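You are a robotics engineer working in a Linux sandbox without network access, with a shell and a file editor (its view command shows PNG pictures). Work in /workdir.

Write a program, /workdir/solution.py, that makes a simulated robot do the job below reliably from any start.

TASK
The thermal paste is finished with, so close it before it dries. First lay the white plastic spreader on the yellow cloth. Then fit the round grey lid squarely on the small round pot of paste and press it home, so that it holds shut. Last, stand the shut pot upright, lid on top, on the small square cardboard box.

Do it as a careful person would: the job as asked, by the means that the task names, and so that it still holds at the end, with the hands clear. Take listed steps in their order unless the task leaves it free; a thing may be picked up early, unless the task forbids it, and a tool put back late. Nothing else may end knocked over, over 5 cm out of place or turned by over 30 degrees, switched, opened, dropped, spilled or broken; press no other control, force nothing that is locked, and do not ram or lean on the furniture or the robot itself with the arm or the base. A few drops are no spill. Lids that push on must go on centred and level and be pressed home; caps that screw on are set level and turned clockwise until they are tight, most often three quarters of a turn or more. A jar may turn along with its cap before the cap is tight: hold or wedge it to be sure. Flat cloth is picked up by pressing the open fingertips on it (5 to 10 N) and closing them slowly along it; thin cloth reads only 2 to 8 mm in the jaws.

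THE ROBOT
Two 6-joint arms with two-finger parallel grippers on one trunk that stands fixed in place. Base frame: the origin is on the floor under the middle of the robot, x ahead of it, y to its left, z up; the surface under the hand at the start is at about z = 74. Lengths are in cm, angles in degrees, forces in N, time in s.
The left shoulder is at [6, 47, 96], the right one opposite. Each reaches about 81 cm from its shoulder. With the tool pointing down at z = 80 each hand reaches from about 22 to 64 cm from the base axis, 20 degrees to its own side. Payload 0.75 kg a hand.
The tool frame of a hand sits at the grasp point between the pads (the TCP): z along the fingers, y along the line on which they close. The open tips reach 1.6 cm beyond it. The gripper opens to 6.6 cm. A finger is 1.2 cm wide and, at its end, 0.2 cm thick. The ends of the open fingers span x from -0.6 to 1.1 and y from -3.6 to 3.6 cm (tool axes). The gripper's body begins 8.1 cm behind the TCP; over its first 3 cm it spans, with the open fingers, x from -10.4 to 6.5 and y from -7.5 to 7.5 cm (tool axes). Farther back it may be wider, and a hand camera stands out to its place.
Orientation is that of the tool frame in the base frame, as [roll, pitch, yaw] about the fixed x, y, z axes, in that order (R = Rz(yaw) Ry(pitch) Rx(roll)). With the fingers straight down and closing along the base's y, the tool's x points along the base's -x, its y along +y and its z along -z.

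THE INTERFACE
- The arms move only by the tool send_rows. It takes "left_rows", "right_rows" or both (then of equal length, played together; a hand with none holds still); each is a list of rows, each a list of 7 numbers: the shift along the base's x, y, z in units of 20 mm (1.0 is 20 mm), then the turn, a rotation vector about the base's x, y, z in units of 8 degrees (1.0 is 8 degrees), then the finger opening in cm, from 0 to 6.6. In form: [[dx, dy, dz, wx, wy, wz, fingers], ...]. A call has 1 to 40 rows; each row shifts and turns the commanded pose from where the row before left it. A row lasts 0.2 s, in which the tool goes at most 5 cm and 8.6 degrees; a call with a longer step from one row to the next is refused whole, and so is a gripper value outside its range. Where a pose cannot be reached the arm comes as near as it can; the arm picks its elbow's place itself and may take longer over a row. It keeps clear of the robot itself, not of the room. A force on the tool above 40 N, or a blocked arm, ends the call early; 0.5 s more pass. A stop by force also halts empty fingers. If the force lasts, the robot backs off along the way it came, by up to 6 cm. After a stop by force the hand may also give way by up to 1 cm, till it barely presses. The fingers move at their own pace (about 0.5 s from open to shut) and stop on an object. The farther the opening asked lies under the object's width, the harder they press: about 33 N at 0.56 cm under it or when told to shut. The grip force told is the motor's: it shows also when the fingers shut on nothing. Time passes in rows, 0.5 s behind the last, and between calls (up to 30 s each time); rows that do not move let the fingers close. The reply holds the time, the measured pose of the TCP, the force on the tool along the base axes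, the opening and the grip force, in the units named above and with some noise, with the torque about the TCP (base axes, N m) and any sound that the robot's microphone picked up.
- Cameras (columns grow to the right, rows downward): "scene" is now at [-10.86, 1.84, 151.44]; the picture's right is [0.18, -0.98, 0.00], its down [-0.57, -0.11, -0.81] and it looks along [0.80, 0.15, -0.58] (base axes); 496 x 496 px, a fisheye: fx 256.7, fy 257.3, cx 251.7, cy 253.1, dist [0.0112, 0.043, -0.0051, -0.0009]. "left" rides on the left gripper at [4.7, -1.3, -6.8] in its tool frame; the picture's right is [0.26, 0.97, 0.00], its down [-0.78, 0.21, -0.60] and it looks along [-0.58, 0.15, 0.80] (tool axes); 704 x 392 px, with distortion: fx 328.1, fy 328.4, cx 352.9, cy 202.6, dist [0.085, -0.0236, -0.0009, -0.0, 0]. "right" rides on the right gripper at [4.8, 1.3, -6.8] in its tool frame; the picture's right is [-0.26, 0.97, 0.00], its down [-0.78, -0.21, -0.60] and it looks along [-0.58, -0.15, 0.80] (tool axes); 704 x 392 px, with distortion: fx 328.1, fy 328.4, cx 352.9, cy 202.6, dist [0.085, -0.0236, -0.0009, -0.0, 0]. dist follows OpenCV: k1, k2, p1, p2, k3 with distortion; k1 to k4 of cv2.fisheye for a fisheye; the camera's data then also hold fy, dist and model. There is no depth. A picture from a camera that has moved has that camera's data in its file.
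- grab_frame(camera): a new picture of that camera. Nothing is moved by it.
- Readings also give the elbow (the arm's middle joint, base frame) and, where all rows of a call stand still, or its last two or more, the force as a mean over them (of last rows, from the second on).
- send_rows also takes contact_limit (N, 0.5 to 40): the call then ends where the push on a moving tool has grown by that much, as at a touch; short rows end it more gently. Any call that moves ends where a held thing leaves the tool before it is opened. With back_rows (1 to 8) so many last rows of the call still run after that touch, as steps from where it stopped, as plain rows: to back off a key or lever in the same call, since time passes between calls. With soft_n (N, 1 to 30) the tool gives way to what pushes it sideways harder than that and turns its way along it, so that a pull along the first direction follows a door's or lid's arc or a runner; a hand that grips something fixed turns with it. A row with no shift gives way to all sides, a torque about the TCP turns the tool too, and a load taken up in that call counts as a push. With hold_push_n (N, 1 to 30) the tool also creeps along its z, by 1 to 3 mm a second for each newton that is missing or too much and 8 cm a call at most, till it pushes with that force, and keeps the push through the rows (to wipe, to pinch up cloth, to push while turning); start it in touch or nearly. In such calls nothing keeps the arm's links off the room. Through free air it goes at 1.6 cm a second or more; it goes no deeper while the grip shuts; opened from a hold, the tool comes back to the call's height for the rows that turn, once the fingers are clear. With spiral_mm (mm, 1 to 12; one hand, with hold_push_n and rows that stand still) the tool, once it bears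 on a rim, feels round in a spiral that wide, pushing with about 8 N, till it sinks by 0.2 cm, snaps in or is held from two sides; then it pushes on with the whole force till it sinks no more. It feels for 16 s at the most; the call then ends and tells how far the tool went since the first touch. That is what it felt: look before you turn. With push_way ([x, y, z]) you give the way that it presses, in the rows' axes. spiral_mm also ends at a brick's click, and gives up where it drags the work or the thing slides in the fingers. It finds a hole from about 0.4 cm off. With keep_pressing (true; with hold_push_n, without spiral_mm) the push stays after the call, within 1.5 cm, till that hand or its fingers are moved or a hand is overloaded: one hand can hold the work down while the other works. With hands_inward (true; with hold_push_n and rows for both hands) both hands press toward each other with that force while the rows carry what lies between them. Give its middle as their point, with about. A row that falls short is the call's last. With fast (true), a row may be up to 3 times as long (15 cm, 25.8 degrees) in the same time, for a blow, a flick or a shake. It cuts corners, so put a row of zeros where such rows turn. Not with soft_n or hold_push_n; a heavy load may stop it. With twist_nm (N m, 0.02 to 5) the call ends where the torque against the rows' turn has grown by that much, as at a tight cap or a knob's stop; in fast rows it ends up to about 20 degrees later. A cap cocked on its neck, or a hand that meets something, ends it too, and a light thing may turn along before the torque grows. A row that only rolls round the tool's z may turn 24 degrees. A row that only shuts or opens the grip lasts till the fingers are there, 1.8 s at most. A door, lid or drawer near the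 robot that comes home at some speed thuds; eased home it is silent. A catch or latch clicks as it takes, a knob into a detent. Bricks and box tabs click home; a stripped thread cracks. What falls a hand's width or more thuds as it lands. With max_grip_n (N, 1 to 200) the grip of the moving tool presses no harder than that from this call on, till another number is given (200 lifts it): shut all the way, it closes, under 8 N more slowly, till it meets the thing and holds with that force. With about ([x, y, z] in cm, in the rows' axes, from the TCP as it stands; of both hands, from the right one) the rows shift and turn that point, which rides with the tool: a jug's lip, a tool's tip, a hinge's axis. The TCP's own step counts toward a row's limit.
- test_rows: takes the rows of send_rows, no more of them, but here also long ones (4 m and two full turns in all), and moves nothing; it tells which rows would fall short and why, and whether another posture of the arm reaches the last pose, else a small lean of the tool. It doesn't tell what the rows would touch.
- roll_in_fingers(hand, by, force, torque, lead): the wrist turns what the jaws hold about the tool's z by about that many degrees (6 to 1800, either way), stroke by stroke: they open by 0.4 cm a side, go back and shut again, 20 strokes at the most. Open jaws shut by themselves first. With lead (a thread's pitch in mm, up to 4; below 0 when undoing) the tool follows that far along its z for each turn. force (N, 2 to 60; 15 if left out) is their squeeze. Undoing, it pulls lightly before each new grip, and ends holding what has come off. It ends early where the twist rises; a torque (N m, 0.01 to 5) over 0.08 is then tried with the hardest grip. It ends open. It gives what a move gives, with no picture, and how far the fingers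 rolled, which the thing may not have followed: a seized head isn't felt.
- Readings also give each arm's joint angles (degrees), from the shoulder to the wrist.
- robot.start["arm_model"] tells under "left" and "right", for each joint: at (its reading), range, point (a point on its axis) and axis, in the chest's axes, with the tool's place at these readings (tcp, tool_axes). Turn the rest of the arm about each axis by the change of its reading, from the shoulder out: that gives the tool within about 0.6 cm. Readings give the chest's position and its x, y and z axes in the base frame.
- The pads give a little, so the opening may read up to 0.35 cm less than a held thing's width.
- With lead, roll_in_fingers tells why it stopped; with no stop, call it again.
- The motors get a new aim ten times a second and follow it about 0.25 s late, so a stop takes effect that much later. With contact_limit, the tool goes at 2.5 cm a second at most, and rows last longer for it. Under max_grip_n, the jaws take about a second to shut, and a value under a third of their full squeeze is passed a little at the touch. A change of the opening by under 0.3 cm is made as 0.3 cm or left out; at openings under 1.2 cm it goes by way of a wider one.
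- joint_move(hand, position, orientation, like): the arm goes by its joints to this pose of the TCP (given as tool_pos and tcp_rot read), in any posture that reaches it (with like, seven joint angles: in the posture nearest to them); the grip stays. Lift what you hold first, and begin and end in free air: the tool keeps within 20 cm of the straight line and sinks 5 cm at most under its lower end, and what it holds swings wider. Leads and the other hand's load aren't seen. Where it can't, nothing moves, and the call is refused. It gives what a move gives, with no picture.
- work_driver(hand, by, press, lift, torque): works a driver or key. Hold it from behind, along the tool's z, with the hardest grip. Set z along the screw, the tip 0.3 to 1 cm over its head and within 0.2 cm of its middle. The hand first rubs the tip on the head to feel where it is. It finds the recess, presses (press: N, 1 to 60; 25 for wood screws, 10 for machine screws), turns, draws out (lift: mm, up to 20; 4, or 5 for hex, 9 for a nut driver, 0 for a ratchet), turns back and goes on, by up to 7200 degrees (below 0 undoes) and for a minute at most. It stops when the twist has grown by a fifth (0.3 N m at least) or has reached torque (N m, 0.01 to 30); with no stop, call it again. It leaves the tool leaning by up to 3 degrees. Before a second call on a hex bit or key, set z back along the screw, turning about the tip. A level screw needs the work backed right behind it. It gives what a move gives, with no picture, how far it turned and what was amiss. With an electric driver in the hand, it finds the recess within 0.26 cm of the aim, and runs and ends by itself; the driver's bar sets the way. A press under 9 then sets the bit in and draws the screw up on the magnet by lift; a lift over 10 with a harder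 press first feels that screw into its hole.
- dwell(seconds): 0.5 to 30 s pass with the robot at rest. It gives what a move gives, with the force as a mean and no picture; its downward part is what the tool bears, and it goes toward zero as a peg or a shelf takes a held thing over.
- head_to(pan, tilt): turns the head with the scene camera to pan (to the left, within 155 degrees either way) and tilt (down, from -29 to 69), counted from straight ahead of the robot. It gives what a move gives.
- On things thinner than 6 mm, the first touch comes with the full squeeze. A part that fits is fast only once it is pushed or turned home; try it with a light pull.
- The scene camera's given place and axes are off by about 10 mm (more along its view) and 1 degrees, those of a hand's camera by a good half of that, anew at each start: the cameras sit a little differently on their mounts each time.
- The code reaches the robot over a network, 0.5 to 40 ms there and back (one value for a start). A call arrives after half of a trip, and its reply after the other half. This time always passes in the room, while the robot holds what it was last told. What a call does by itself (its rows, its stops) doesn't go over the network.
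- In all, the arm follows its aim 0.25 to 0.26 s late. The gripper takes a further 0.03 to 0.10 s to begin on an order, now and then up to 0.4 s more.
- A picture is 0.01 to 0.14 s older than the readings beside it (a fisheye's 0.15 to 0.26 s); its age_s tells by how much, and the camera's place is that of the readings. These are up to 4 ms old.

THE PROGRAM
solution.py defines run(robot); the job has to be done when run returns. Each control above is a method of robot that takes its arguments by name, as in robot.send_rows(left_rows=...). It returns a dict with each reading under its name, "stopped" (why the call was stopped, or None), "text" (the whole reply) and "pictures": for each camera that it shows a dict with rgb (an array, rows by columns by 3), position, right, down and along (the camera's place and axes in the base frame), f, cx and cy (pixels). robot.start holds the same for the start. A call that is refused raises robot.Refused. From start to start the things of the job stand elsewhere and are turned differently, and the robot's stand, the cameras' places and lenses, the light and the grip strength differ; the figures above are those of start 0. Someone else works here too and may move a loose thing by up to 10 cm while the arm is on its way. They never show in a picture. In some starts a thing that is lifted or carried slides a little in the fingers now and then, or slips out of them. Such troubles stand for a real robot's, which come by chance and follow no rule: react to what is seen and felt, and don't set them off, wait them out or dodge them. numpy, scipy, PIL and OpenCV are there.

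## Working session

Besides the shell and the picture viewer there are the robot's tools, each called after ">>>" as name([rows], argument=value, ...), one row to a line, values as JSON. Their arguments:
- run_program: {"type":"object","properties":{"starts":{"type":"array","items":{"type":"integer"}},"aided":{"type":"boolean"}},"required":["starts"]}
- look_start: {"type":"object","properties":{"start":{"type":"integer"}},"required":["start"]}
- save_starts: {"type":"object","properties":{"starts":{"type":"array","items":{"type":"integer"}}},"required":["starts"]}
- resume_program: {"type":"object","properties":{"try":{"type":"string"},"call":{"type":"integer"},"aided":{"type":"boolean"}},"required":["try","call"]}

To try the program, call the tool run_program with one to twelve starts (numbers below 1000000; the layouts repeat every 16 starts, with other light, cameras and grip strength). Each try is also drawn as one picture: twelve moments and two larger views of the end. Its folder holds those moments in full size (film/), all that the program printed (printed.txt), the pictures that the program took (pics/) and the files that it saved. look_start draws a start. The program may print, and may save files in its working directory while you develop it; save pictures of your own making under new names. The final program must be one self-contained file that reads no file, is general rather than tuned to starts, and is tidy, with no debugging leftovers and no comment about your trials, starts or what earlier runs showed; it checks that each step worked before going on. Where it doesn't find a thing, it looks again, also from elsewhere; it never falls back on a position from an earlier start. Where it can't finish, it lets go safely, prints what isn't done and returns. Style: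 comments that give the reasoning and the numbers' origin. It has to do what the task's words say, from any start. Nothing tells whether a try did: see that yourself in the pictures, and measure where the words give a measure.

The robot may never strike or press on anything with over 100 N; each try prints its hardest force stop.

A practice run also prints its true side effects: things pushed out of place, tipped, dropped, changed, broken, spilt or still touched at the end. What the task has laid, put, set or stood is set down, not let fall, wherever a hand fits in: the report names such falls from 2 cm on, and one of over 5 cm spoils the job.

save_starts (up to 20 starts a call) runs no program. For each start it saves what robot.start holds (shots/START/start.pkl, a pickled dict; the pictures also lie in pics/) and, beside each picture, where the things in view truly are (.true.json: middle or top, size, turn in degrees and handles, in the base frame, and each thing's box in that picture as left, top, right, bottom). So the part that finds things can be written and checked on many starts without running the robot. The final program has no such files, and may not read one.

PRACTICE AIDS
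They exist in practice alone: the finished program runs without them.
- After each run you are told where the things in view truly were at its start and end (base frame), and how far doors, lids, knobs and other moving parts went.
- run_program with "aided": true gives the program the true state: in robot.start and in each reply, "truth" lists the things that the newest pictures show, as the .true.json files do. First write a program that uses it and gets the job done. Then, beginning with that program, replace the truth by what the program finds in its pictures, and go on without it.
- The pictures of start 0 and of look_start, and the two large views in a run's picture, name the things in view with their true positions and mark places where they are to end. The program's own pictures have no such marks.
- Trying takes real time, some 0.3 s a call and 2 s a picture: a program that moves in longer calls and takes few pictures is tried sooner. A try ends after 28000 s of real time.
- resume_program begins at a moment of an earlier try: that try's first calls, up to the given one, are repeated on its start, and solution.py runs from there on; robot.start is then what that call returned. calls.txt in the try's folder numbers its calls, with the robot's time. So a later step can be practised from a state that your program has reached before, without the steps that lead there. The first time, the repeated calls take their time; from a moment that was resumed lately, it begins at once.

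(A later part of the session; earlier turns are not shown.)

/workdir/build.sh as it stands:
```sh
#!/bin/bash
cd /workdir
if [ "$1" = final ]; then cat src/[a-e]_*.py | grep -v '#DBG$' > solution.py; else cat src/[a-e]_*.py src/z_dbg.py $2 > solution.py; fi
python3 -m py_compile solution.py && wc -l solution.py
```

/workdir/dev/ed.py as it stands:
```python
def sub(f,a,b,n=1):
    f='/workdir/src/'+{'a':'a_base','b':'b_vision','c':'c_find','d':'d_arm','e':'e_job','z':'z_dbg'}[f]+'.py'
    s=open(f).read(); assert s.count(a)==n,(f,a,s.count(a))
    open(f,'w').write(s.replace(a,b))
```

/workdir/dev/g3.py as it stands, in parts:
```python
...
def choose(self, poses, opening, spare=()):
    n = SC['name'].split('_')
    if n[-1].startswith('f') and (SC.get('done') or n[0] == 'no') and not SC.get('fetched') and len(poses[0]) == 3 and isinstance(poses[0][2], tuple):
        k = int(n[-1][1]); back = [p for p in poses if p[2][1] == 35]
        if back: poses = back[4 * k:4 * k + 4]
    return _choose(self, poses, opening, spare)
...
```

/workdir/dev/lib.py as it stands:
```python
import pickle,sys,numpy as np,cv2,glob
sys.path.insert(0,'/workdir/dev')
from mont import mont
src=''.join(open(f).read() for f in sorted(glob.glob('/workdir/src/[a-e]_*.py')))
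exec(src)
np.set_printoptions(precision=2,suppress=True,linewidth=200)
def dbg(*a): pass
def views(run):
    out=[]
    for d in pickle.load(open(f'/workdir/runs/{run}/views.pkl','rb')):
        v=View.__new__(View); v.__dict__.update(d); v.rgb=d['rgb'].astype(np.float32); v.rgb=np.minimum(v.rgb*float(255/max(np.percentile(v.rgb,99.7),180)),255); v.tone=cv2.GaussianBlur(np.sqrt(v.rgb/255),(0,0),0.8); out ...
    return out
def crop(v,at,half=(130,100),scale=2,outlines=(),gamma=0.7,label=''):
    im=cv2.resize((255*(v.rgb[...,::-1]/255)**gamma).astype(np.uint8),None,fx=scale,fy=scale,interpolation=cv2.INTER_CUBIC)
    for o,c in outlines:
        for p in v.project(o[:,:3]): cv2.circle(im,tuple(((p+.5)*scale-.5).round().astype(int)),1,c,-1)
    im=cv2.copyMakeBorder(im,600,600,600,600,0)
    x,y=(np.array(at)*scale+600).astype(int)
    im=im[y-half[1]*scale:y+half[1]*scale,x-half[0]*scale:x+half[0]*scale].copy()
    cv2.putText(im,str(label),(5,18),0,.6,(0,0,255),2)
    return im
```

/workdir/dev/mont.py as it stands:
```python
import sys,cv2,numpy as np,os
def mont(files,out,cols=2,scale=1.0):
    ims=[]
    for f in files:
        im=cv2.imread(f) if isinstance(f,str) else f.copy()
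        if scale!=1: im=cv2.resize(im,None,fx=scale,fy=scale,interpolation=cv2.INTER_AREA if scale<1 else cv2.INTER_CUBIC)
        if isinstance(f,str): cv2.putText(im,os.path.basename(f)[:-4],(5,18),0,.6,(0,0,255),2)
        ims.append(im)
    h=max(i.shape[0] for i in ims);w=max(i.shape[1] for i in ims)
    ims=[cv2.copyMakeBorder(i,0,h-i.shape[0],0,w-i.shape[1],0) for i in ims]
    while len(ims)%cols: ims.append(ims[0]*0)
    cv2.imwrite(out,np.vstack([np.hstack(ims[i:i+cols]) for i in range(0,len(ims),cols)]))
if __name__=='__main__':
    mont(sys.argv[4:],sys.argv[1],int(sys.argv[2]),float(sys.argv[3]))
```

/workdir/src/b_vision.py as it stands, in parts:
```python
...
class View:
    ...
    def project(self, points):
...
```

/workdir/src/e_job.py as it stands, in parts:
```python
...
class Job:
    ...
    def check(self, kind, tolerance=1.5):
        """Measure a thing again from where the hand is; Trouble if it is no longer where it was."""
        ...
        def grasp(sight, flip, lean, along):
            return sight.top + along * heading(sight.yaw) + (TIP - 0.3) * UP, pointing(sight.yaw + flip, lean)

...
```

```bash
cd /workdir && cat > /tmp/v.py <<'EOF'
import sys; sys.path.insert(0,'dev')
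from lib import *
ims=[]
for run,i in (('034_start0',4),('034_start16',4),('034_start48',4),('033_start15',10)):
    v=views(run)[i]; ims.append(np.clip(v.rgb[...,::-1],0,255).astype(np.uint8))
cv2.imwrite('/tmp/a.png',np.vstack([np.hstack(ims[:2]),np.hstack(ims[2:])]))
EOF
python3 /tmp/v.py; cat src/c_find.py | sed -n 1,175p
```

```text
def likely_places(view, kind):
    """Places where the picture may show this thing, the likeliest first."""
    if kind == "cloth":
        return yellow_square(view)
    if kind == "box":
        sights = match_shape(view, polygon(square(BOX_SIDE), np.zeros(3), 0, 0.5), TABLE + BOX_HEIGHT, 2.5, range(0, 90, 6), 12)
        return [sight for sight in sights if is_box_top(view, sight)]
    if kind == "spreader":
        sights = match_shape(view, polygon(SPREADER_SHAPE, np.zeros(3), 0, 0.25), TABLE + 0.3, 6, range(0, 360, 8), 30)
        # Glints on the things at the desk's back look like it, but lie beyond where the hand could take it.
        return [sight for sight in sights if np.linalg.norm(sight.top - SHOULDER) < 75 and is_white_stick(view, sight)]
    rim = circle(np.zeros(3), UP, POT_RADIUS if kind == "pot" else LID_RADIUS)
    sights = match_shape(view, rim, TABLE + ROUND[kind], 6, [0], 20)
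    if not view.fisheye:
        return [sight for sight in sights if kind == "pot" or is_plain_grey(view, sight)]
    # From afar the two round things differ only in that the open pot is the brighter.
    pair = [sight for sight in sights[:2] if sight.support > 0.55]
    pair.sort(key=lambda sight: view.colours(circle(sight.top, UP, 1.2)[:, :3]).sum(), reverse=kind == "pot")
    return pair + sights[len(pair):]


def is_yellow(rgb):
    """Red and green alike and far above blue; cardboard has clearly less green than red."""
    red, green, blue = np.moveaxis(rgb, -1, 0)
    # A camera that exposes for the dark desk saturates the cloth's red and green, and its blue then catches up.
    glaring = (np.minimum(red, green) > 215) & (blue <= np.minimum(red, green))
    return glaring | (blue < 0.68 * green) & (green > 0.78 * red) & (green < 1.12 * red) & (green > 45)


def yellow_square(view):
    """Where a square of the cloth's size covers the most yellow and the least else; hidden parts don't count."""
    scale = 2
    pixels = view.plan(TABLE, scale)
    shown = view.shows(pixels)
    votes = (np.where(is_yellow(sample(view.rgb, pixels)), 1, -2) * shown).astype(np.float32)
    grid = np.stack(np.mgrid[-24:25, -24:25], -1) / scale
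    yaws = range(0, 90, 6)
    kernels = [(abs(grid @ turn([0, 0, yaw])[:2, :2]).max(-1) < CLOTH_SIDE / 2).astype(np.float32) for yaw in yaws]
    scores = np.array([cv2.filter2D(votes, -1, k / k.sum(), borderType=cv2.BORDER_CONSTANT) for k in kernels])
    if scores.max() < 0.15:
        return []
    # Of a cloth that is seen in part, many places fit equally well; their middle is the safest.
    best = np.argwhere(scores > scores.max() - 0.01)
    middle = WORK_AREA[0] + best[:, 1:].mean(0) / scale
    return [Sight(at_height(middle, TABLE), UP, yaws[best[0, 0]], scores.max())]


def patch(sight, xs, ys):
    x, y = np.meshgrid(xs, ys)
    return sight.top + np.c_[x.ravel(), y.ravel(), 0 * x.ravel()] @ turn([0, 0, sight.yaw]).T


def is_box_top(view, sight):
    """The top is tan with a teal band; the mat is green all over, and the cloth and the disks have no teal."""
    red, green, blue = view.colours(patch(sight, *[np.linspace(-5.3, 5.3, 16)] * 2)).T
    if len(red) < 80:
        return False
    teal = (green > 1.12 * red) & (green > 60)
    # In full light the tan's red and green both saturate, and at last its blue does too.
    tan = (red > 1.08 * blue) & (red > 0.97 * green) & (red > 90) | (red > 240)
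    return 0.06 < teal.mean() < 0.65 and tan.mean() > 0.25


def is_white_stick(view, sight):
    """It has more blue than what lies on either side, be that the yellow cloth or the dark desk."""
    pixels = view.project(patch(sight, np.linspace(-3.6, 3.6, 16), [0, 1.2, -1.2])).reshape(3, -1, 2)
    middle, left, right = sample(view.rgb, pixels)[..., 2]
    shown = view.shows(pixels).all(0)
    return share((middle > 1.2 * np.maximum(left, right)) & shown, shown) > 0.5


def cloth_share(view, points):
    colours = view.colours(points)
    return is_yellow(colours).sum() / max(len(colours), 1)


def cloth_beside(view, spreader, along):
    """The share of cloth in what lies on both sides of the spreader, so many cm from its middle towards the blade."""
    return cloth_share(view, patch(spreader, np.atleast_1d(along), [-1.6, -1.2, 1.2, 1.6]))


def sharpen(view, kind, guess):
    """Measure the thing that is about at guess in a hand camera's picture; None if it is not that thing."""
    if kind == "cloth":
        return guess
    if kind == "box":
        sight = max((fit_flat(view, square(BOX_SIDE), guess, 0.5, (reach, 12, 6, 3)) for reach in (12, 32)), key=lambda fit: fit.support)
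        return sight if sight.support > 0.45 and sight.shown > 33 and is_box_top(view, sight) else None
    if kind == "spreader":
        return white_spreader(view, guess)
    return open_pot(view, guess) if kind == "pot" else closed_top(view, kind, guess)


def white_spreader(view, guess):
    """Any bright line fits the handle; only the blade tells the spreader, and its one end from the other."""
    turned = Sight(guess.top - 2.2 * heading(guess.yaw), UP, guess.yaw + 180)       # about the handle's middle
    blade_hidden = []
    for start in (guess, turned):
        fits = [fit_flat(view, SPREADER_SHAPE, start, 0.2, (reach, 12, 6, 3)) for reach in (12, 28)]
        sight = max(fits, key=lambda fit: fit.support)
        if sight.support > 0.55 and sight.shown > 44 and is_white_stick(view, sight):
            blade = fit_flat(view, SPREADER_SHAPE[1:7], sight, 0.2, (4, 2), (0.2, 0.2, 0.3, 3.0))
            if blade.shown < 30:
                blade_hidden.append(sight)
            elif blade.support > 0.6:
                return sight
    return blade_hidden[0] if blade_hidden else None


def open_pot(view, guess):
    pot = seek_round(view, "pot", guess)
    return pot if pot.support > 0.7 and pot.shown > 80 and abs(pot.top[2] - TABLE - POT_HEIGHT) < 1.2 else None


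def closed_top(view, kind, guess):
    lid = seek_round(view, "lid", guess)
    if lid.support > 0.5 and (lid.support < 0.85 or slant(lid.normal) > 4):
        # It may lean on the pot, which tilts it by up to 40 degrees.
        normals = [turn(tilt * heading(yaw)) @ UP for tilt in (10, 20, 30, 40) for yaw in range(0, 360, 600 // tilt)]
        other = seek_round(view, "lid", lid, (1.0, 1.0, 0.7, 8.0), [UP, *normals])
        # Where shade hides the edge between top and wall, many tilts fit about as well; level is then the likeliest.
        lid = max(lid, other, key=lambda fit: fit.support - 0.05 * (slant(fit.normal) > 4))
    # A lid on the pot is 1.5 cm higher than one by itself, and heights are seen to about 0.6 cm.
    at_its_height = abs(lid.top[2] - TABLE - ROUND[kind]) < 0.9
    if not (lid.support > 0.7 and lid.shown > 55 and at_its_height and is_plain_grey(view, lid)):
        return None
    # The open pot with its grey paste fits a lid's outline too, but it alone has a second edge inside its rim.
    ray = lid.top - view.place
    behind = view.place + ray * (TABLE + POT_HEIGHT - view.place[2]) / ray[2]
    return None if open_pot(view, Sight(behind, UP)) else lid


def is_plain_grey(view, sight):
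    """The lid's top has no print and little colour; only soft shadows cross it."""
    pixels = view.project(circle(sight.top, sight.normal, 1.3, count=120)[:, :3])
    tones = sample(view.tone, pixels)[view.shows(pixels)]
    if len(tones) < 30:
        return False
    mean = tones.mean(0)
    return abs(np.diff(tones, axis=0)).mean() < 0.012 and np.ptp(mean) < 0.2 * mean.max()


def recognise(view, kind, near):
    """The thing in a hand camera's picture, as far from near as someone may have moved it and a guess may be off."""
    guesses = [guess for guess in likely_places(view, kind) if np.linalg.norm((guess.top - near)[:2]) < 15][:4]
    if kind in ROUND:
        guesses.append(Sight(at_height(near, TABLE + ROUND[kind]), UP))
    for guess in guesses:
        sight = sharpen(view, kind, guess)
        if sight:
            return sight
    return None


# The finger's shape in tool axes, fitted to its silhouette: a tip 1.0 wide and 0.15 thick, from which
# the edges spread by these amounts for each cm up the finger.
FINGER_X = ((0.5, 0.165), (-0.5, -0.35))        # the side towards the camera, and the one away from it
FINGER_Y = ((0.0, 0.095), (0.15, 0.52))         # the inner face and the outer one


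def finger_corners(opening, hand, back):
    """The corners near-inner, near-outer, far-inner, far-outer of one finger, back cm up from its tip."""
    return np.array([[x + dx * back, hand * (opening / 2 + y + dy * back), TIP - back]
                     for x, dx in FINGER_X for y, dy in FINGER_Y])


def finger_outline(opening):
    rows = []
    for hand in (-1, 1):
        tip, up = finger_corners(opening, hand, 0), finger_corners(opening, hand, 1.5)
        rows.append(polyline(np.array([up[1], tip[1], tip[0], tip[2], up[2]])[::hand], 0.12, -1))
    return np.vstack(rows)


def held_lid(view, guess):
```

View /tmp/a.png

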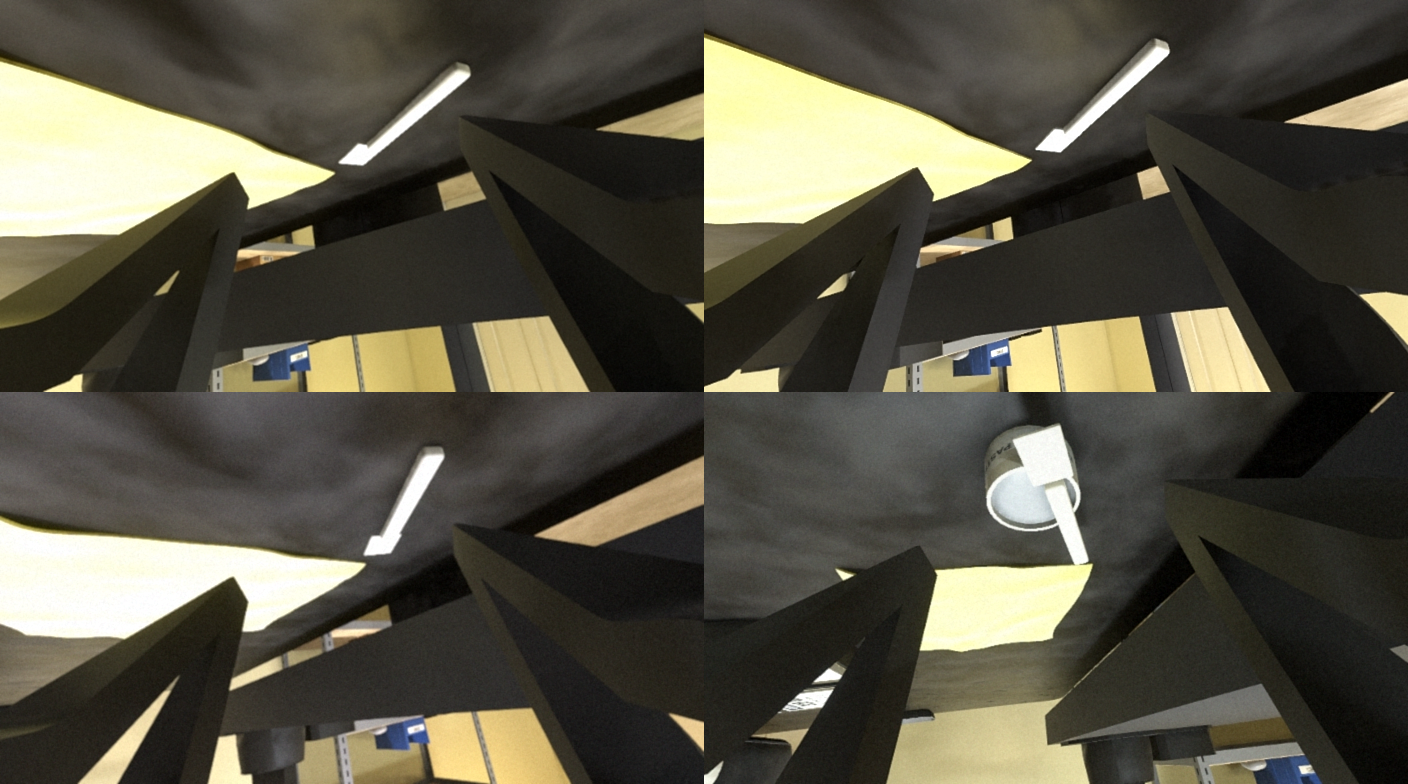

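```bash
cd /workdir && cat > /tmp/edit4.py <<'EOF'
import sys, re; sys.path.insert(0, 'dev')
from ed import sub
sub('e', '-skew, skew), 35, along)', '-skew, skew), 25, along)')
sub('e', 'self.go(grasp(self.check("spreader"), *way)[0] + 2 * UP, axes)', 'self.go(grasp(self.check("spreader", 2.5), *way)[0] + 2 * UP, axes)')
EOF
python3 /tmp/edit4.py; sed -i 's/p\[2\]\[1\] == 35/p[2][1] == 25/' dev/g3.py
./build.sh dev dev/g3.py && rm -f dev/scen/*; touch dev/scen/01-no_f2 dev/scen/02-no_f2 dev/scen/03-no_f2 dev/scen/04-no_f1; ls dev/scen
```

```text
1544 solution.py
01-no_f2
02-no_f2
03-no_f2
04-no_f1
```

>>> run_program(starts=[0,16,32,48], aided=true)

```text
start 0: the program ran to its end; ended at 113 s after 89 calls; force stops 0; side effects: none; picture: runs/035_start0/film.png
truly, at the start (base frame, cm): paste spreader middle [24.3, -14.5, 74.2], turned 116.0 degrees; yellow lint-free cloth middle [30.5, -1.3, 74.1], its own corners [[22.3, -9.6, 74.1], [37.7, -9.5, 74.1], [38.2, 6.0, 74.1], [22.8, 5.9, 74.1]], 100% lying open; pot of thermal paste middle [33.4, -22.6, 74.9], turned 155.0 degrees; boxed cooler middle [52.4, -38.4, 78.5], turned 178.0 degrees; lid of the paste pot middle [36.0, -34.0, 74.3], turned 0.0 degrees; yellow-tagged hard disk middle [48.8, 2.5, 75.3], turned 90.0 degrees; network card middle [47.2, -54.9, 75.1], turned 0.0 degrees; white-tagged hard disk middle [48.8, 14.5, 75.3], turned 90.0 degrees; bottle of cleaning alcohol trigger middle [60.9, 23.0, 92.0], turned to -0.0 degrees (shut 0.0, open 20.0); usb stick middle [56.0, -18.0, 74.4], turned 0.0 degrees; dusting brush middle [61.0, -56.7, 74.6], turned 90.0 degrees
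truly, at the end (base frame, cm): paste spreader middle [31.1, -2.3, 74.4], turned -121.0 degrees; yellow lint-free cloth middle [30.5, -1.3, 74.1], its own corners [[22.3, -9.6, 74.1], [37.7, -9.5, 74.1], [38.2, 6.0, 74.1], [22.8, 5.9, 74.1]], 100% lying open; pot of thermal paste middle [33.4, -22.6, 74.9], turned 155.0 degrees; boxed cooler middle [52.4, -38.4, 78.5], turned 178.0 degrees; yellow-tagged hard disk middle [48.8, 2.5, 75.3], turned 90.0 degrees; white-tagged hard disk middle [48.8, 14.5, 75.3], turned 90.0 degrees; lid of the paste pot middle [36.0, -34.0, 74.3], turned 0.0 degrees; case screw middle [44.0, 46.9, 74.8], turned 0.0 degrees; case screw middle [44.0, 49.2, 74.8], turned 51.0 degrees; case screw middle [46.0, 47.1, 74.8], turned 17.0 degrees; screw dish middle [46.0, 48.0, 74.9], turned 0.0 degrees; case screw middle [46.0, 49.0, 74.8], turned 68.0 degrees; case screw middle [48.0, 46.9, 74.8], turned 34.0 degrees; case screw middle [48.0, 49.2, 74.8], turned 85.0 degrees; bottle of cleaning alcohol trigger middle [60.9, 23.0, 92.0], turned to -0.0 degrees (shut 0.0, open 20.0); bottle of cleaning alcohol middle [64.0, 23.0, 85.2], turned 0.0 degrees
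truly, parts that move: bottle of cleaning alcohol trigger turns from 0 (shut) to 20 (open) degrees: -0 at the start, -0 to -0 on the way, -0 at the end
scenario no_f2
Done.

start 16: the program ran to its end; ended at 163 s after 122 calls; force stops 0; side effects: none; picture: runs/035_start16/film.png
truly, at the start (base frame, cm): paste spreader middle [24.3, -14.5, 74.2], turned 116.0 degrees; yellow lint-free cloth middle [30.5, -1.3, 74.1], its own corners [[22.3, -9.6, 74.1], [37.7, -9.5, 74.1], [38.2, 6.0, 74.1], [22.8, 5.9, 74.1]], 100% lying open; pot of thermal paste middle [33.4, -22.6, 74.9], turned 155.0 degrees; boxed cooler middle [52.4, -38.4, 78.5], turned 178.0 degrees; lid of the paste pot middle [36.0, -34.0, 74.3], turned 0.0 degrees; network card middle [47.2, -54.9, 75.1], turned 0.0 degrees; yellow-tagged hard disk middle [48.8, 2.5, 75.3], turned 90.0 degrees; white-tagged hard disk middle [48.8, 14.5, 75.3], turned 90.0 degrees; usb stick middle [56.0, -18.0, 74.4], turned 0.0 degrees; dusting brush middle [61.0, -56.7, 74.6], turned 90.0 degrees; bottle of cleaning alcohol trigger middle [60.9, 23.0, 92.0], turned to -0.0 degrees (shut 0.0, open 20.0); eight gigabyte memory module middle [45.0, -70.0, 74.4], turned 0.0 degrees; green antistatic mat top [56.0, -58.0, 74.2], turned 0.0 degrees; bottle of cleaning alcohol middle [64.0, 23.0, 85.2], turned 0.0 degrees; test monitor middle [83.8, -24.5, 93.2], turned 0.0 degrees; dock erase button middle [73.8, 7.0, 80.1], slid to -0.0 (shut 0.0, open 0.2)
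truly, at the end (base frame, cm): paste spreader middle [32.4, -2.2, 74.4], turned -123.0 degrees; yellow lint-free cloth middle [30.5, -1.3, 74.1], its own corners [[22.3, -9.6, 74.1], [37.7, -9.4, 74.1], [38.1, 6.0, 74.1], [22.8, 5.8, 74.1]], 100% lying open; pot of thermal paste middle [33.4, -22.6, 74.9], turned 155.0 degrees; boxed cooler middle [52.4, -38.4, 78.5], turned 178.0 degrees; yellow-tagged hard disk middle [48.8, 2.5, 75.3], turned 90.0 degrees; white-tagged hard disk middle [48.8, 14.5, 75.3], turned 90.0 degrees; lid of the paste pot middle [36.0, -34.0, 74.3], turned 0.0 degrees; case screw middle [44.0, 46.9, 74.8], turned 0.0 degrees; case screw middle [46.0, 47.1, 74.8], turned 17.0 degrees; screw dish middle [46.0, 48.0, 74.9], turned 0.0 degrees; case screw middle [46.0, 49.0, 74.8], turned 68.0 degrees; case screw middle [48.0, 46.9, 74.8], turned 34.0 degrees; case screw middle [48.0, 49.2, 74.8], turned 85.0 degrees; bottle of cleaning alcohol trigger middle [60.9, 23.0, 92.0], turned to -0.0 degrees (shut 0.0, open 20.0); bottle of cleaning alcohol middle [64.0, 23.0, 85.2], turned 0.0 degrees; dock erase button middle [73.8, 7.0, 80.1], slid to -0.0 (shut 0.0, open 0.2)
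truly, parts that move: bottle of cleaning alcohol trigger turns from 0 (shut) to 20 (open) degrees: -0 at the start, -0 to -0 on the way, -0 at the end; dock erase button slides from 0 (shut) to 2 (open) mm: -0 at the start, -0 to -0 on the way, -0 at the end; monitor power button slides from 0 (shut) to 2 (open) mm: -0 at the start, -0 to -0 on the way, -0 at the end
scenario no_f2
Trying again, since the spreader is not where it was.
Trying again, since the spreader is not where it was.
Trying again, since the spreader is not where it was.
Done.

start 32: the program ran to its end; ended at 115 s after 92 calls; force stops 0; side effects: none; picture: runs/035_start32/film.png
truly, at the start (base frame, cm): paste spreader middle [24.3, -14.5, 74.2], turned 116.0 degrees; yellow lint-free cloth middle [30.5, -1.3, 74.1], its own corners [[22.3, -9.6, 74.1], [37.7, -9.5, 74.1], [38.2, 6.0, 74.1], [22.8, 5.9, 74.1]], 100% lying open; pot of thermal paste middle [33.4, -22.6, 74.9], turned 155.0 degrees; boxed cooler middle [52.4, -38.4, 78.5], turned 178.0 degrees; yellow-tagged hard disk middle [48.8, 2.5, 75.3], turned 90.0 degrees; white-tagged hard disk middle [48.8, 14.5, 75.3], turned 90.0 degrees; lid of the paste pot middle [36.0, -34.0, 74.3], turned 0.0 degrees; usb stick middle [56.0, -18.0, 74.4], turned 0.0 degrees; network card middle [47.2, -54.9, 75.1], turned 0.0 degrees; bottle of cleaning alcohol middle [64.0, 23.0, 85.2], turned 0.0 degrees; dusting brush middle [61.0, -56.7, 74.6], turned 90.0 degrees; dock erase button middle [73.8, 7.0, 80.1], slid to -0.0 (shut 0.0, open 0.2); test monitor middle [83.8, -24.5, 93.2], turned 0.0 degrees; dock test button middle [73.8, 13.0, 80.1], slid to -0.0 (shut 0.0, open 0.2)
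truly, at the end (base frame, cm): paste spreader middle [32.3, -0.8, 74.4], turned 58.0 degrees; yellow lint-free cloth middle [31.2, -1.5, 74.1], its own corners [[23.2, -9.8, 74.1], [38.5, -9.5, 74.1], [38.8, 5.9, 74.1], [23.4, 5.6, 74.1]], 100% lying open; pot of thermal paste middle [33.4, -22.6, 74.9], turned 155.0 degrees; boxed cooler middle [52.4, -38.4, 78.5], turned 178.0 degrees; yellow-tagged hard disk middle [48.8, 2.5, 75.3], turned 90.0 degrees; white-tagged hard disk middle [48.8, 14.5, 75.3], turned 90.0 degrees; usb stick middle [56.0, -18.0, 74.4], turned 0.0 degrees; lid of the paste pot middle [36.0, -34.0, 74.3], turned 0.0 degrees; case screw middle [44.0, 46.9, 74.8], turned 0.0 degrees; case screw middle [46.0, 47.1, 74.8], turned 17.0 degrees; screw dish middle [46.0, 48.0, 74.9], turned 0.0 degrees; case screw middle [46.0, 49.0, 74.8], turned 68.0 degrees; case screw middle [48.0, 46.9, 74.8], turned 34.0 degrees; case screw middle [48.0, 49.2, 74.8], turned 85.0 degrees; bottle of cleaning alcohol trigger middle [60.9, 23.0, 92.0], turned to -0.0 degrees (shut 0.0, open 20.0); bottle of cleaning alcohol middle [64.0, 23.0, 85.2], turned 0.0 degrees
truly, parts that move: dock erase button slides from 0 (shut) to 2 (open) mm: -0 at the start, -0 to -0 on the way, -0 at the end; dock test button slides from 0 (shut) to 2 (open) mm: -0 at the start, -0 to -0 on the way, -0 at the end; bottle of cleaning alcohol trigger turns from 0 (shut) to 20 (open) degrees: -0 at the start, -0 to -0 on the way, -0 at the end; monitor power button slides from 0 (shut) to 2 (open) mm: -0 at the start, -0 to -0 on the way, -0 at the end
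scenario no_f1
Done.

start 48: the program ran to its end; ended at 146 s after 115 calls; force stops 0; side effects: none; picture: runs/035_start48/film.png
truly, at the start (base frame, cm): paste spreader middle [24.3, -14.5, 74.2], turned 116.0 degrees; yellow lint-free cloth middle [30.5, -1.3, 74.1], its own corners [[22.3, -9.6, 74.1], [37.7, -9.5, 74.1], [38.2, 6.0, 74.1], [22.8, 5.9, 74.1]], 100% lying open; pot of thermal paste middle [33.4, -22.6, 74.9], turned 155.0 degrees; boxed cooler middle [52.4, -38.4, 78.5], turned 178.0 degrees; lid of the paste pot middle [36.0, -34.0, 74.3], turned 0.0 degrees; yellow-tagged hard disk middle [48.8, 2.5, 75.3], turned 90.0 degrees; usb stick middle [56.0, -18.0, 74.4], turned 0.0 degrees; network card middle [47.2, -54.9, 75.1], turned 0.0 degrees; white-tagged hard disk middle [48.8, 14.5, 75.3], turned 90.0 degrees; bottle of cleaning alcohol trigger middle [60.9, 23.0, 92.0], turned to -0.0 degrees (shut 0.0, open 20.0); dusting brush middle [61.0, -56.7, 74.6], turned 90.0 degrees
truly, at the end (base frame, cm): paste spreader middle [32.3, -1.9, 74.4], turned -120.0 degrees; yellow lint-free cloth middle [31.1, -1.7, 74.1], its own corners [[22.8, -9.8, 74.1], [38.1, -9.9, 74.1], [38.8, 5.6, 74.1], [23.4, 5.6, 74.1]], 100% lying open; pot of thermal paste middle [33.4, -22.6, 74.9], turned 155.0 degrees; boxed cooler middle [52.4, -38.4, 78.5], turned 178.0 degrees; yellow-tagged hard disk middle [48.8, 2.5, 75.3], turned 90.0 degrees; white-tagged hard disk middle [48.8, 14.5, 75.3], turned 90.0 degrees; lid of the paste pot middle [36.0, -34.0, 74.3], turned 0.0 degrees; case screw middle [44.0, 46.9, 74.8], turned 0.0 degrees; case screw middle [44.0, 49.2, 74.8], turned 51.0 degrees; screw dish middle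 [46.0, 48.0, 74.9], turned 0.0 degrees; bottle of cleaning alcohol trigger middle [60.9, 23.0, 92.0], turned to -0.0 degrees (shut 0.0, open 20.0); bottle of cleaning alcohol middle [64.0, 23.0, 85.2], turned 0.0 degrees; dock erase button middle [73.8, 7.0, 80.1], slid to -0.0 (shut 0.0, open 0.2); dock test button middle [73.8, 13.0, 80.1], slid to -0.0 (shut 0.0, open 0.2); disk dock middle [76.0, 10.0, 77.1], turned 0.0 degrees
truly, parts that move: bottle of cleaning alcohol trigger turns from 0 (shut) to 20 (open) degrees: -0 at the start, -0 to -0 on the way, -0 at the end; monitor power button slides from 0 (shut) to 2 (open) mm: -0 at the start, -0 to -0 on the way, -0 at the end; dock erase button slides from 0 (shut) to 2 (open) mm: -0 at the start, -0 to -0 on the way, -0 at the end; dock test button slides from 0 (shut) to 2 (open) mm: -0 at the start, -0 to -0 on the way, -0 at the end
scenario no_f2
Trying again, since the fingers missed the spreader.
Done.
```

```bash
cd /workdir && for s in 16 48; do echo "## $s"; sed -n '/== take_spreader/,$p' runs/035_start$s/dbg.txt | grep -v "inch\|around\|below" | cut -c1-165 | head -$([ $s = 48 ] && echo 20 || echo 24); done; sed -n 60,261p src/b_vision.py
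```

```text
## 16
   27 == take_spreader
   32   pic 3
   32   saw spreader [ 24.75 -14.08  74.11] yaw 119 slant 0.0 s 0.91 tilt [0. 0. 0.] Tspreader[24.3, -14.5, 74.2]0
   32 choose [ 25.05 -14.6   75.41] [ 34.52  -6.36 155.72] ((np.float64(40.0), 25, -0.6),) room 1.50
   37   pic 4
   37   check failed spreader Tspreader[24.3, -14.5, 74.2]0
   37 TROUBLE the spreader is not where it was
   43 == take_spreader
   47   pic 5
   47   saw spreader [ 24.75 -14.05  74.12] yaw 119 slant 0.0 s 0.86 tilt [0. 0. 0.] Tspreader[24.3, -14.5, 74.2]0
   47 choose [ 25.04 -14.58  75.42] [ 34.54  -6.34 155.78] ((np.float64(40.0), 25, -0.6),) room 1.50
   53   pic 6
   53   saw spreader [ 24.2  -16.91  73.63] yaw 297 slant 0.0 s 0.65 tilt [0. 0. 0.] Tspreader[24.3, -14.5, 74.2]0
   53   check failed spreader Tspreader[24.3, -14.5, 74.2]0
   53 TROUBLE the spreader is not where it was
   59 == take_spreader
   62   pic 7
   62   saw spreader [ 24.64 -14.1   74.06] yaw 120 slant 0.0 s 0.88 tilt [0. 0. 0.] Tspreader[24.3, -14.5, 74.2]0
   62 choose [ 24.25 -13.41  75.36] [ 34.63  -6.22 156.22] ((np.float64(39.999999999999986), 25, 0.8),) room 1.50
   68   pic 8
   68   check failed spreader Tspreader[24.3, -14.5, 74.2]0
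   68 TROUBLE the spreader is not where it was
   74 == take_spreader
   78   pic 9
## 48
   27 == take_spreader
   32   pic 3
   32   saw spreader [ 24.74 -14.16  74.13] yaw 119 slant 0.0 s 0.94 tilt [0. 0. 0.] Tspreader[24.3, -14.5, 74.2]0
   32 choose [ 25.03 -14.69  75.43] [ 34.53  -6.35 155.77] ((np.float64(40.0), 25, -0.6),) room 1.50
   37   pic 4
   37   saw spreader [ 23.64 -14.79  73.8 ] yaw 117 slant 0.0 s 0.64 tilt [0. 0. 0.] Tspreader[24.3, -14.5, 74.2]0
   39   pic 5
   39   saw spreader [ 23.76 -14.79  74.15] yaw 118 slant 0.0 s 0.67 tilt [0. 0. 0.] Tspreader[24.3, -14.5, 74.2]0
   43    feel [-0.17 -0.13  0.6 ] z 76.05 6.00
   44    feel [-0.18 -0.1   0.47] z 75.92 6.20
   45    feel [-0.16 -0.1   0.42] z 75.87 9.60
   46    feel [-0.13 -0.08  0.38] z 75.83 11.70
   49  gripped spreader 0.00 [ 23.82 -15.44  76.13] Tspreader[23.9, -15.0, 74.2]0
   49 TROUBLE the fingers missed the spreader
   56 == take_spreader
   60   pic 6
   60   saw spreader [ 24.37 -14.6   74.14] yaw 138 slant 0.0 s 0.91 tilt [0. 0. 0.] Tspreader[23.9, -15.0, 74.2]0
   60 choose [ 24.82 -15.    75.44] [ 38.54  -0.67 173.83] ((np.float64(39.60021480782632), 25, -0.6),) room 1.50
   66   pic 7
   66   saw spreader [ 24.41 -15.62  74.49] yaw 135 slant 0.0 s 0.60 tilt [0. 0. 0.] Tspreader[23.9, -15.0, 74.2]0


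def sample(image, pixels, how=cv2.INTER_LINEAR):
    grid = pixels.astype(np.float32).reshape(len(pixels), -1, 2)
    return cv2.remap(image, grid, None, how).reshape(pixels.shape[:-1] + image.shape[2:])


@dataclass
class Sight:
    """Where a thing was seen: the middle of its top, that face's normal, and how sure the fit is."""
    top: np.ndarray
    normal: np.ndarray
    yaw: float = 0.0
    support: float = 0.0                        # the share of the outline in view that lies on edges
    shown: int = 0                              # how many of the outline's points are in view


# An outline is an array of rows [point, tangent, side]. It runs anticlockwise as the camera sees it;
# side is 1 where the inside is the brighter, -1 where the outside is, and 0 where either may be.

def polyline(corners, spacing, side):
    rows = []
    for a, b in zip(corners, corners[1:]):
        count = max(1, round(np.linalg.norm(b - a) / spacing))
        along = (np.arange(count)[:, None] + 0.5) / count
        rows.append(np.c_[a + (b - a) * along, np.tile(unit(b - a), (count, 1)), np.full(count, side)])
    return np.vstack(rows)


def polygon(shape, top, yaw, spacing):
    corners = np.c_[shape, np.zeros(len(shape))]
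    rows = polyline(np.vstack([corners, corners[:1]]), spacing, 1)
    rotation = turn([0, 0, yaw])
    return np.c_[top + rows[:, :3] @ rotation.T, rows[:, 3:6] @ rotation.T, rows[:, 6]]


def circle(middle, normal, radius, side=0, count=72):
    a = unit(np.array([normal[2], 0, -normal[0]]))
    b = np.cross(normal, a)
    angle = np.linspace(0, 2 * np.pi, count, endpoint=False)[:, None]
    return np.c_[middle + radius * (np.cos(angle) * a + np.sin(angle) * b),
                 np.cos(angle) * b - np.sin(angle) * a, np.full(count, side)]


def square(side):
    return np.array([[-1, -1], [1, -1], [1, 1], [-1, 1]]) * side / 2


def trace(view, outline):
    """An outline's pixels, and the picture's direction out of it at each."""
    pixels = view.project(outline[:, :3])
    tangent = unit(view.project(outline[:, :3] + 0.01 * outline[:, 3:6]) - pixels + 1e-9)
    return pixels, np.c_[-tangent[:, 1], tangent[:, 0]]


def edge_strength(fall, side):
    return np.where(side == 0, np.linalg.norm(fall, axis=-1) / np.sqrt(3), side * fall.mean(-1))


def find_edges(view, outline, reach):
    """For each outline point, the best edge within reach pixels across the outline."""
    pixels, outward = trace(view, outline)
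    steps = np.arange(-reach - 1, reach + 1.01, 0.25)
    probes = pixels[:, None] + steps[:, None] * outward[:, None]
    tones = sample(view.tone, probes, cv2.INTER_CUBIC)
    fall = tones[:, :-6] - tones[:, 6:]         # over 1.5 px, from inside to outside
    steps, probes, strength = steps[3:-3], probes[:, 3:-3], edge_strength(fall, outline[:, 6:])
    peak = (strength >= np.roll(strength, 1, 1)) & (strength >= np.roll(strength, -1, 1)) & view.shows(probes)
    peak[:, [0, -1]] = False
    # A strong edge counts for little more than a fair one, so that the nearer of two wins.
    merit = peak * np.tanh(strength / 0.04) * np.exp(-0.5 * (steps / reach) ** 2)
    rows, best = np.arange(len(outline)), merit.argmax(1)
    found = peak[rows, best] & (strength[rows, best] > 0.008)       # above the cameras' grain
    return probes[rows, best], outward, found, view.shows(pixels)


def fit_outline(sketch, guess, spread, reaches):
    """Move a model onto the picture's edges, searching ever closer.

    sketch(x) gives pairs (view, outline) for the parameters x, which are expected within spread of guess.
    Returns x and, for all outline points, which of them lie on an edge and which are in view.
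    """
    x = guess = np.array(guess, float)
    for reach in reaches:
        edges = [find_edges(view, outline, reach) for view, outline in sketch(x)]
        where, outward, found, shown = (np.concatenate(part) for part in zip(*edges))
        noise = max(0.35, reach / 6)

        def misses(x):
            pixels = np.vstack([view.project(outline[:, :3]) for view, outline in sketch(x)])
            return ((pixels - where) * outward).sum(1)

        def cost(x):
            miss = misses(x)[found & shown] / noise
            # Cauchy's loss, so that points on shadows and print pull but little.
            return np.r_[np.sign(miss) * np.sqrt(np.log1p(miss ** 2)), (x - guess) / spread]

        x = least_squares(cost, x, x_scale=spread, method="lm", xtol=1e-4, ftol=1e-4, max_nfev=80).x
    return x, found & shown & (abs(misses(x)) < 0.9), shown


def share(on_edge, shown):
    return on_edge.sum() / max(shown.sum(), 8)


def match_shape(view, outline, z, scale, yaws, count):
    """The likeliest places and yaws of a flat outline at height z, by the run of the edges in plan."""
    pixels = view.plan(z, scale)
    tone = cv2.GaussianBlur(sample(view.tone, pixels), (0, 0), 1.2)
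    gx, gy = cv2.Sobel(tone, -1, 0, 1) / 8, cv2.Sobel(tone, -1, 1, 0) / 8
    # With doubled angles an edge counts the same whichever of its sides is the brighter.
    doubled = ((gx + 1j * gy) ** 2).mean(2)
    doubled *= cv2.erode(view.shows(pixels).astype(np.uint8), np.ones((5, 5))) / (abs(doubled) + 0.01 ** 2)
    field = [np.ascontiguousarray(part, np.float32) for part in (doubled.real, doubled.imag)]
    half = int(np.linalg.norm(outline[:, :2], axis=1).max() * scale) + 2
    scores = []
    for yaw in yaws:
        spin = np.exp(1j * np.radians(yaw))
        spot = (outline[:, 0] + 1j * outline[:, 1]) * spin * scale + half * (1 + 1j)
        kernel = np.zeros((2 * half + 1,) * 2, complex)
        np.add.at(kernel, (spot.real.round().astype(int), spot.imag.round().astype(int)),
                  -((outline[:, 3] + 1j * outline[:, 4]) * spin) ** 2 / len(outline))
        scores.append(sum(cv2.filter2D(f, -1, k.astype(np.float32), borderType=cv2.BORDER_CONSTANT)
                          for f, k in zip(field, (kernel.real, kernel.imag))))
    score, which = np.max(scores, 0), np.argmax(scores, 0)
    sights = []
    for _ in range(count):
        i, j = np.unravel_index(score.argmax(), score.shape)
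        sights.append(Sight(at_height(WORK_AREA[0] + np.array([i, j]) / scale, z), UP, yaws[which[i, j]], score[i, j]))
        cv2.circle(score, (int(j), int(i)), half // 2, -1.0, -1)
    return [sight for sight in sights if sight.support > 0.12]


def facing(view, ring):
    """Which points of a ring lie on the side of its cylinder that the camera sees."""
    middle = ring[:, :3].mean(0)
    return (unit(ring[:, :3] - middle) * unit(view.place - ring[:, :3])).sum(1) > 0.08


def round_rings(view, kind, guess):
    """A function that draws the rings that show, about as at guess, of the lid or of the open pot."""
    radius, height = (POT_RADIUS, POT_HEIGHT) if kind == "pot" else (LID_RADIUS, LID_HEIGHT)
    near = facing(view, circle(guess.top - height * guess.normal, guess.normal, radius))

    def draw(top, normal):
        # The white pot is brighter than all about it; the glossy grey lid and the desk change with the light.
        side = int(kind == "pot")
        rings = [circle(top, normal, radius, side), circle(top - height * normal, normal, radius, side)[near]]
        return np.vstack(rings + [circle(top, normal, POT_BORE, -1)] * side)
    return draw


def fit_round(view, kind, guess, spread):
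    """Fit a round thing; spread holds the doubt about x, y, z and the tilt. A circle of known size gives all."""
    draw = round_rings(view, kind, guess)

    def normal(x):
        return turn([x[3], x[4], 0]) @ guess.normal

    x, on_edge, shown = fit_outline(lambda x: [(view, draw(x[:3], normal(x)))], [*guess.top, 0, 0],
                                    np.array([*spread, spread[3]]), (2.5, 2, 1.5, 1.5))
    return Sight(x[:3], normal(x), 0.0, share(on_edge, shown), shown.sum())


def seek_round(view, kind, guess, spread=(1.0, 1.0, 0.7, 4.0), normals=()):
    """Like fit_round, from a rougher guess. The rings lie so close together that a fit could catch on the wrong
    one, so first all shifts within 0.8 cm are tried in the picture, all these normals, and all sizes unless z is known."""
    height_known = spread[2] < 0.3
    middle = view.project(guess.top)
    per_cm = (view.project(guess.top + 0.1 * view.axes.T[:2]) - middle) / 0.1
    span = np.arange(0, 0.8 * per_cm[0, 0], 1.5)
    shifts = np.stack(np.meshgrid(*[np.r_[-span[:0:-1], span]] * 2), -1).reshape(-1, 1, 2)
    sizes = (1.0,) if height_known else np.arange(0.91, 1.1, 0.03)
    trials = []
    for normal in [guess.normal, *normals]:
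        outline = round_rings(view, kind, Sight(guess.top, normal))(guess.top, normal)[::2]
        pixels, outward = trace(view, outline)
        scores = []
        for size in sizes:
            spots = middle + size * (pixels - middle) + shifts
            fall = sample(view.tone, spots - 1.2 * outward) - sample(view.tone, spots + 1.2 * outward)
            scores.append((np.tanh(edge_strength(fall, outline[:, 6]) / 0.03) * view.shows(spots)).sum(1))
        size, shift = np.unravel_index(np.argmax(scores), np.shape(scores))
        ray = guess.top + view.axes[:, :2] @ np.linalg.solve(per_cm.T, shifts[shift, 0]) - view.place
        length = (guess.top[2] - view.place[2]) / ray[2] if height_known else 1 / sizes[size]
        trials.append(Sight(view.place + length * ray, normal, 0.0, np.max(scores)))
    best = sorted(trials, key=lambda trial: -trial.support)[:5]
    sight = max((fit_round(view, kind, trial, spread) for trial in best), key=lambda fit: fit.support)
    # Which part of the wall shows depends on the fit, so a second round settles it.
    return sight if height_known else fit_round(view, kind, sight, spread)


def fit_flat(view, shape, guess, spacing, reaches, spread=(1.0, 1.0, 0.4, 8.0)):
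    """Fit a level outline; spread holds the doubt about x, y, z and the yaw."""
    x, on_edge, shown = fit_outline(lambda x: [(view, polygon(shape, x[:3], x[3], spacing))],
                                    [*guess.top, guess.yaw], np.array(spread), reaches)
    # Edges that all run one way leave open where the thing lies along them.
    lengthwise = abs(polygon(shape, np.zeros(3), 0, spacing)[on_edge, 3]) > 0.5
    pinned = min(lengthwise.sum(), (~lengthwise).sum()) >= 3
    return Sight(x[:3], UP, x[3], share(on_edge, shown) * pinned, shown.sum())
```

```bash
cd /workdir && cat dev/s3.py; ls runs | cut -d_ -f1 | uniq -c | tr '\n' ' '; sed -n 1,59p src/b_vision.py
```

```text
from lib import *
import re,os
bad=0;n_=0;nsc=0
for run in sorted(os.listdir('/workdir/runs')):
    if not run.startswith(('018','019','020','021','022')) or not os.path.exists(f'/workdir/runs/{run}/views.pkl'): continue
    V=None; first=True
    for l in open(f'/workdir/runs/{run}/dbg.txt'):
        m=re.search(r'pic (\d+)',l)
        if m: n=int(m[1])
        m=re.search(r'saw spreader \[(.*?)\] yaw (\S+) .* s (\S+) .*Tspr',l)
        if m:
            V=V or views(run); v=V[n]; s=Sight(np.array(m[1].split(),float),UP,float(m[2]))
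            if first:
                L=likely_places(V[0],'spreader'); nsc+=1
                if not L or np.linalg.norm((L[0].top-s.top)[:2])>4: print('scene',run,s.top,[g.top for g in L[:2]])
                r=recognise(v,'spreader',s.top); first=False
            else: r=sharpen(v,'spreader',Sight(s.top+[.2,-.2,0],UP,s.yaw+2))
            n_+=1
            if not r or np.linalg.norm((r.top-s.top)[:2])>.5: bad+=1; print(run,n,s.top,m[3],r)
print(bad,n_,nsc)
V=views('026_start78')
for i,v in enumerate(V):
    if v.fisheye or i>30: continue
    L=likely_places(v,'spreader'); 
    r=[sharpen(v,'spreader',g) for g in L[:6]]
    if any(r): print(i,len(L),[(k,s.top.round(1),round(s.yaw),round(s.support,2)) for k,s in enumerate(r) if s])
      1 011       4 012       1 013       3 014       6 015       6 016       9 017       2 018      10 019      10 020      10 021      10 022       1 023       1 024       1 025       1 026       1 027       1 028       1 029       4 030       6 031       1 032       6 033       4 034       4 035 # ---------------------------------------------------------------------------------------------- seeing

class View:
    """A picture with its camera, and a mask of the pixels that nothing known hides."""

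    def __init__(self, picture):
        # The level at which a camera saturates changes with its exposure; here it is brought to 255.
        self.rgb = picture["rgb"].astype(np.float32)
        self.rgb = np.minimum(self.rgb * float(255 / max(np.percentile(self.rgb, 99.7), 180)), 255)
        # The square root evens out the strength of edges in shade and in light.
        self.tone = cv2.GaussianBlur(np.sqrt(self.rgb / 255), (0, 0), 0.8)
        self.place = np.array(picture["position"], float)
        axes = np.array([picture["right"], picture["down"], picture["along"]]).T
        self.axes = Rotation.from_matrix(axes).as_matrix()
        self.focal = np.array([picture["f"], picture.get("fy", picture["f"])])
        self.middle = np.array([picture["cx"], picture["cy"]])
        self.dist = np.array(picture["dist"], float)
        self.fisheye = picture["model"] == "fisheye"
        self.free = np.pad(np.ones(np.subtract(self.rgb.shape[:2], 6), np.uint8), 3)

    def carried(self, shift, rotation):
        """The same picture with its camera turned about the origin and then shifted."""
        view = copy.copy(self)
        view.place, view.axes = shift + rotation @ self.place, rotation @ self.axes
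        return view

    def project(self, points):
        local = (points - self.place) @ self.axes
        xy = local[..., :2] / np.maximum(local[..., 2:], 0.05)
        r2, k = (xy ** 2).sum(-1, keepdims=True), self.dist
        if self.fisheye:
            r = np.sqrt(r2) + 1e-9
            a = np.arctan(r)
            xy = xy * a * (1 + k[0] * a ** 2 + k[1] * a ** 4 + k[2] * a ** 6 + k[3] * a ** 8) / r
        else:
            r2 = np.minimum(r2, 2.0)            # beyond the picture's corners the polynomial folds back
            p = k[[3, 2]]
            xy = xy * (1 + k[0] * r2 + k[1] * r2 ** 2 + k[4] * r2 ** 3 + 2 * (xy @ p)[..., None]) + p * r2
        return np.clip(xy * self.focal + self.middle, -5000, 5000)

    def hide(self, points):
        """Mask a convex body, with a margin of 4 px for its blurred edge."""
        hull = cv2.convexHull(self.project(points).round().astype(np.int32))
        self.free = self.free.copy()
        cv2.fillConvexPoly(self.free, hull, 0)
        cv2.polylines(self.free, [hull], True, 0, 8)

    def shows(self, pixels):
        return sample(self.free, pixels, cv2.INTER_NEAREST) > 0

    def plan(self, z, scale):
        """The pixels of a grid over the work area at height z, scale points to the cm."""
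        (x0, y0), (x1, y1) = WORK_AREA
        x, y = np.mgrid[x0:x1:1 / scale, y0:y1:1 / scale]
        return self.project(np.stack([x, y, np.full_like(x, z)], -1))

    def colours(self, points):
        pixels = self.project(points)
        return sample(self.rgb, pixels)[self.shows(pixels)]
```

```bash
cd /workdir && cat > /tmp/v.py <<'EOF'
import sys; sys.path.insert(0,'dev')
from lib import *
ims=[]
for run,i in (('035_start16',4),('035_start48',5),('035_start48',4),('034_start16',10)):
    v=views(run)[i]; p=[24.,-14.8,74.2] if i!=10 else [27.5,-14.8,74.5]
    ims.append(crop(v,v.project(np.array(p)),half=(120,100),scale=3,gamma=1.5))
cv2.imwrite('/tmp/a.png',np.vstack([np.hstack(ims[:2]),np.hstack(ims[2:])]))
EOF
python3 /tmp/v.py
```

```text
(no output)
```

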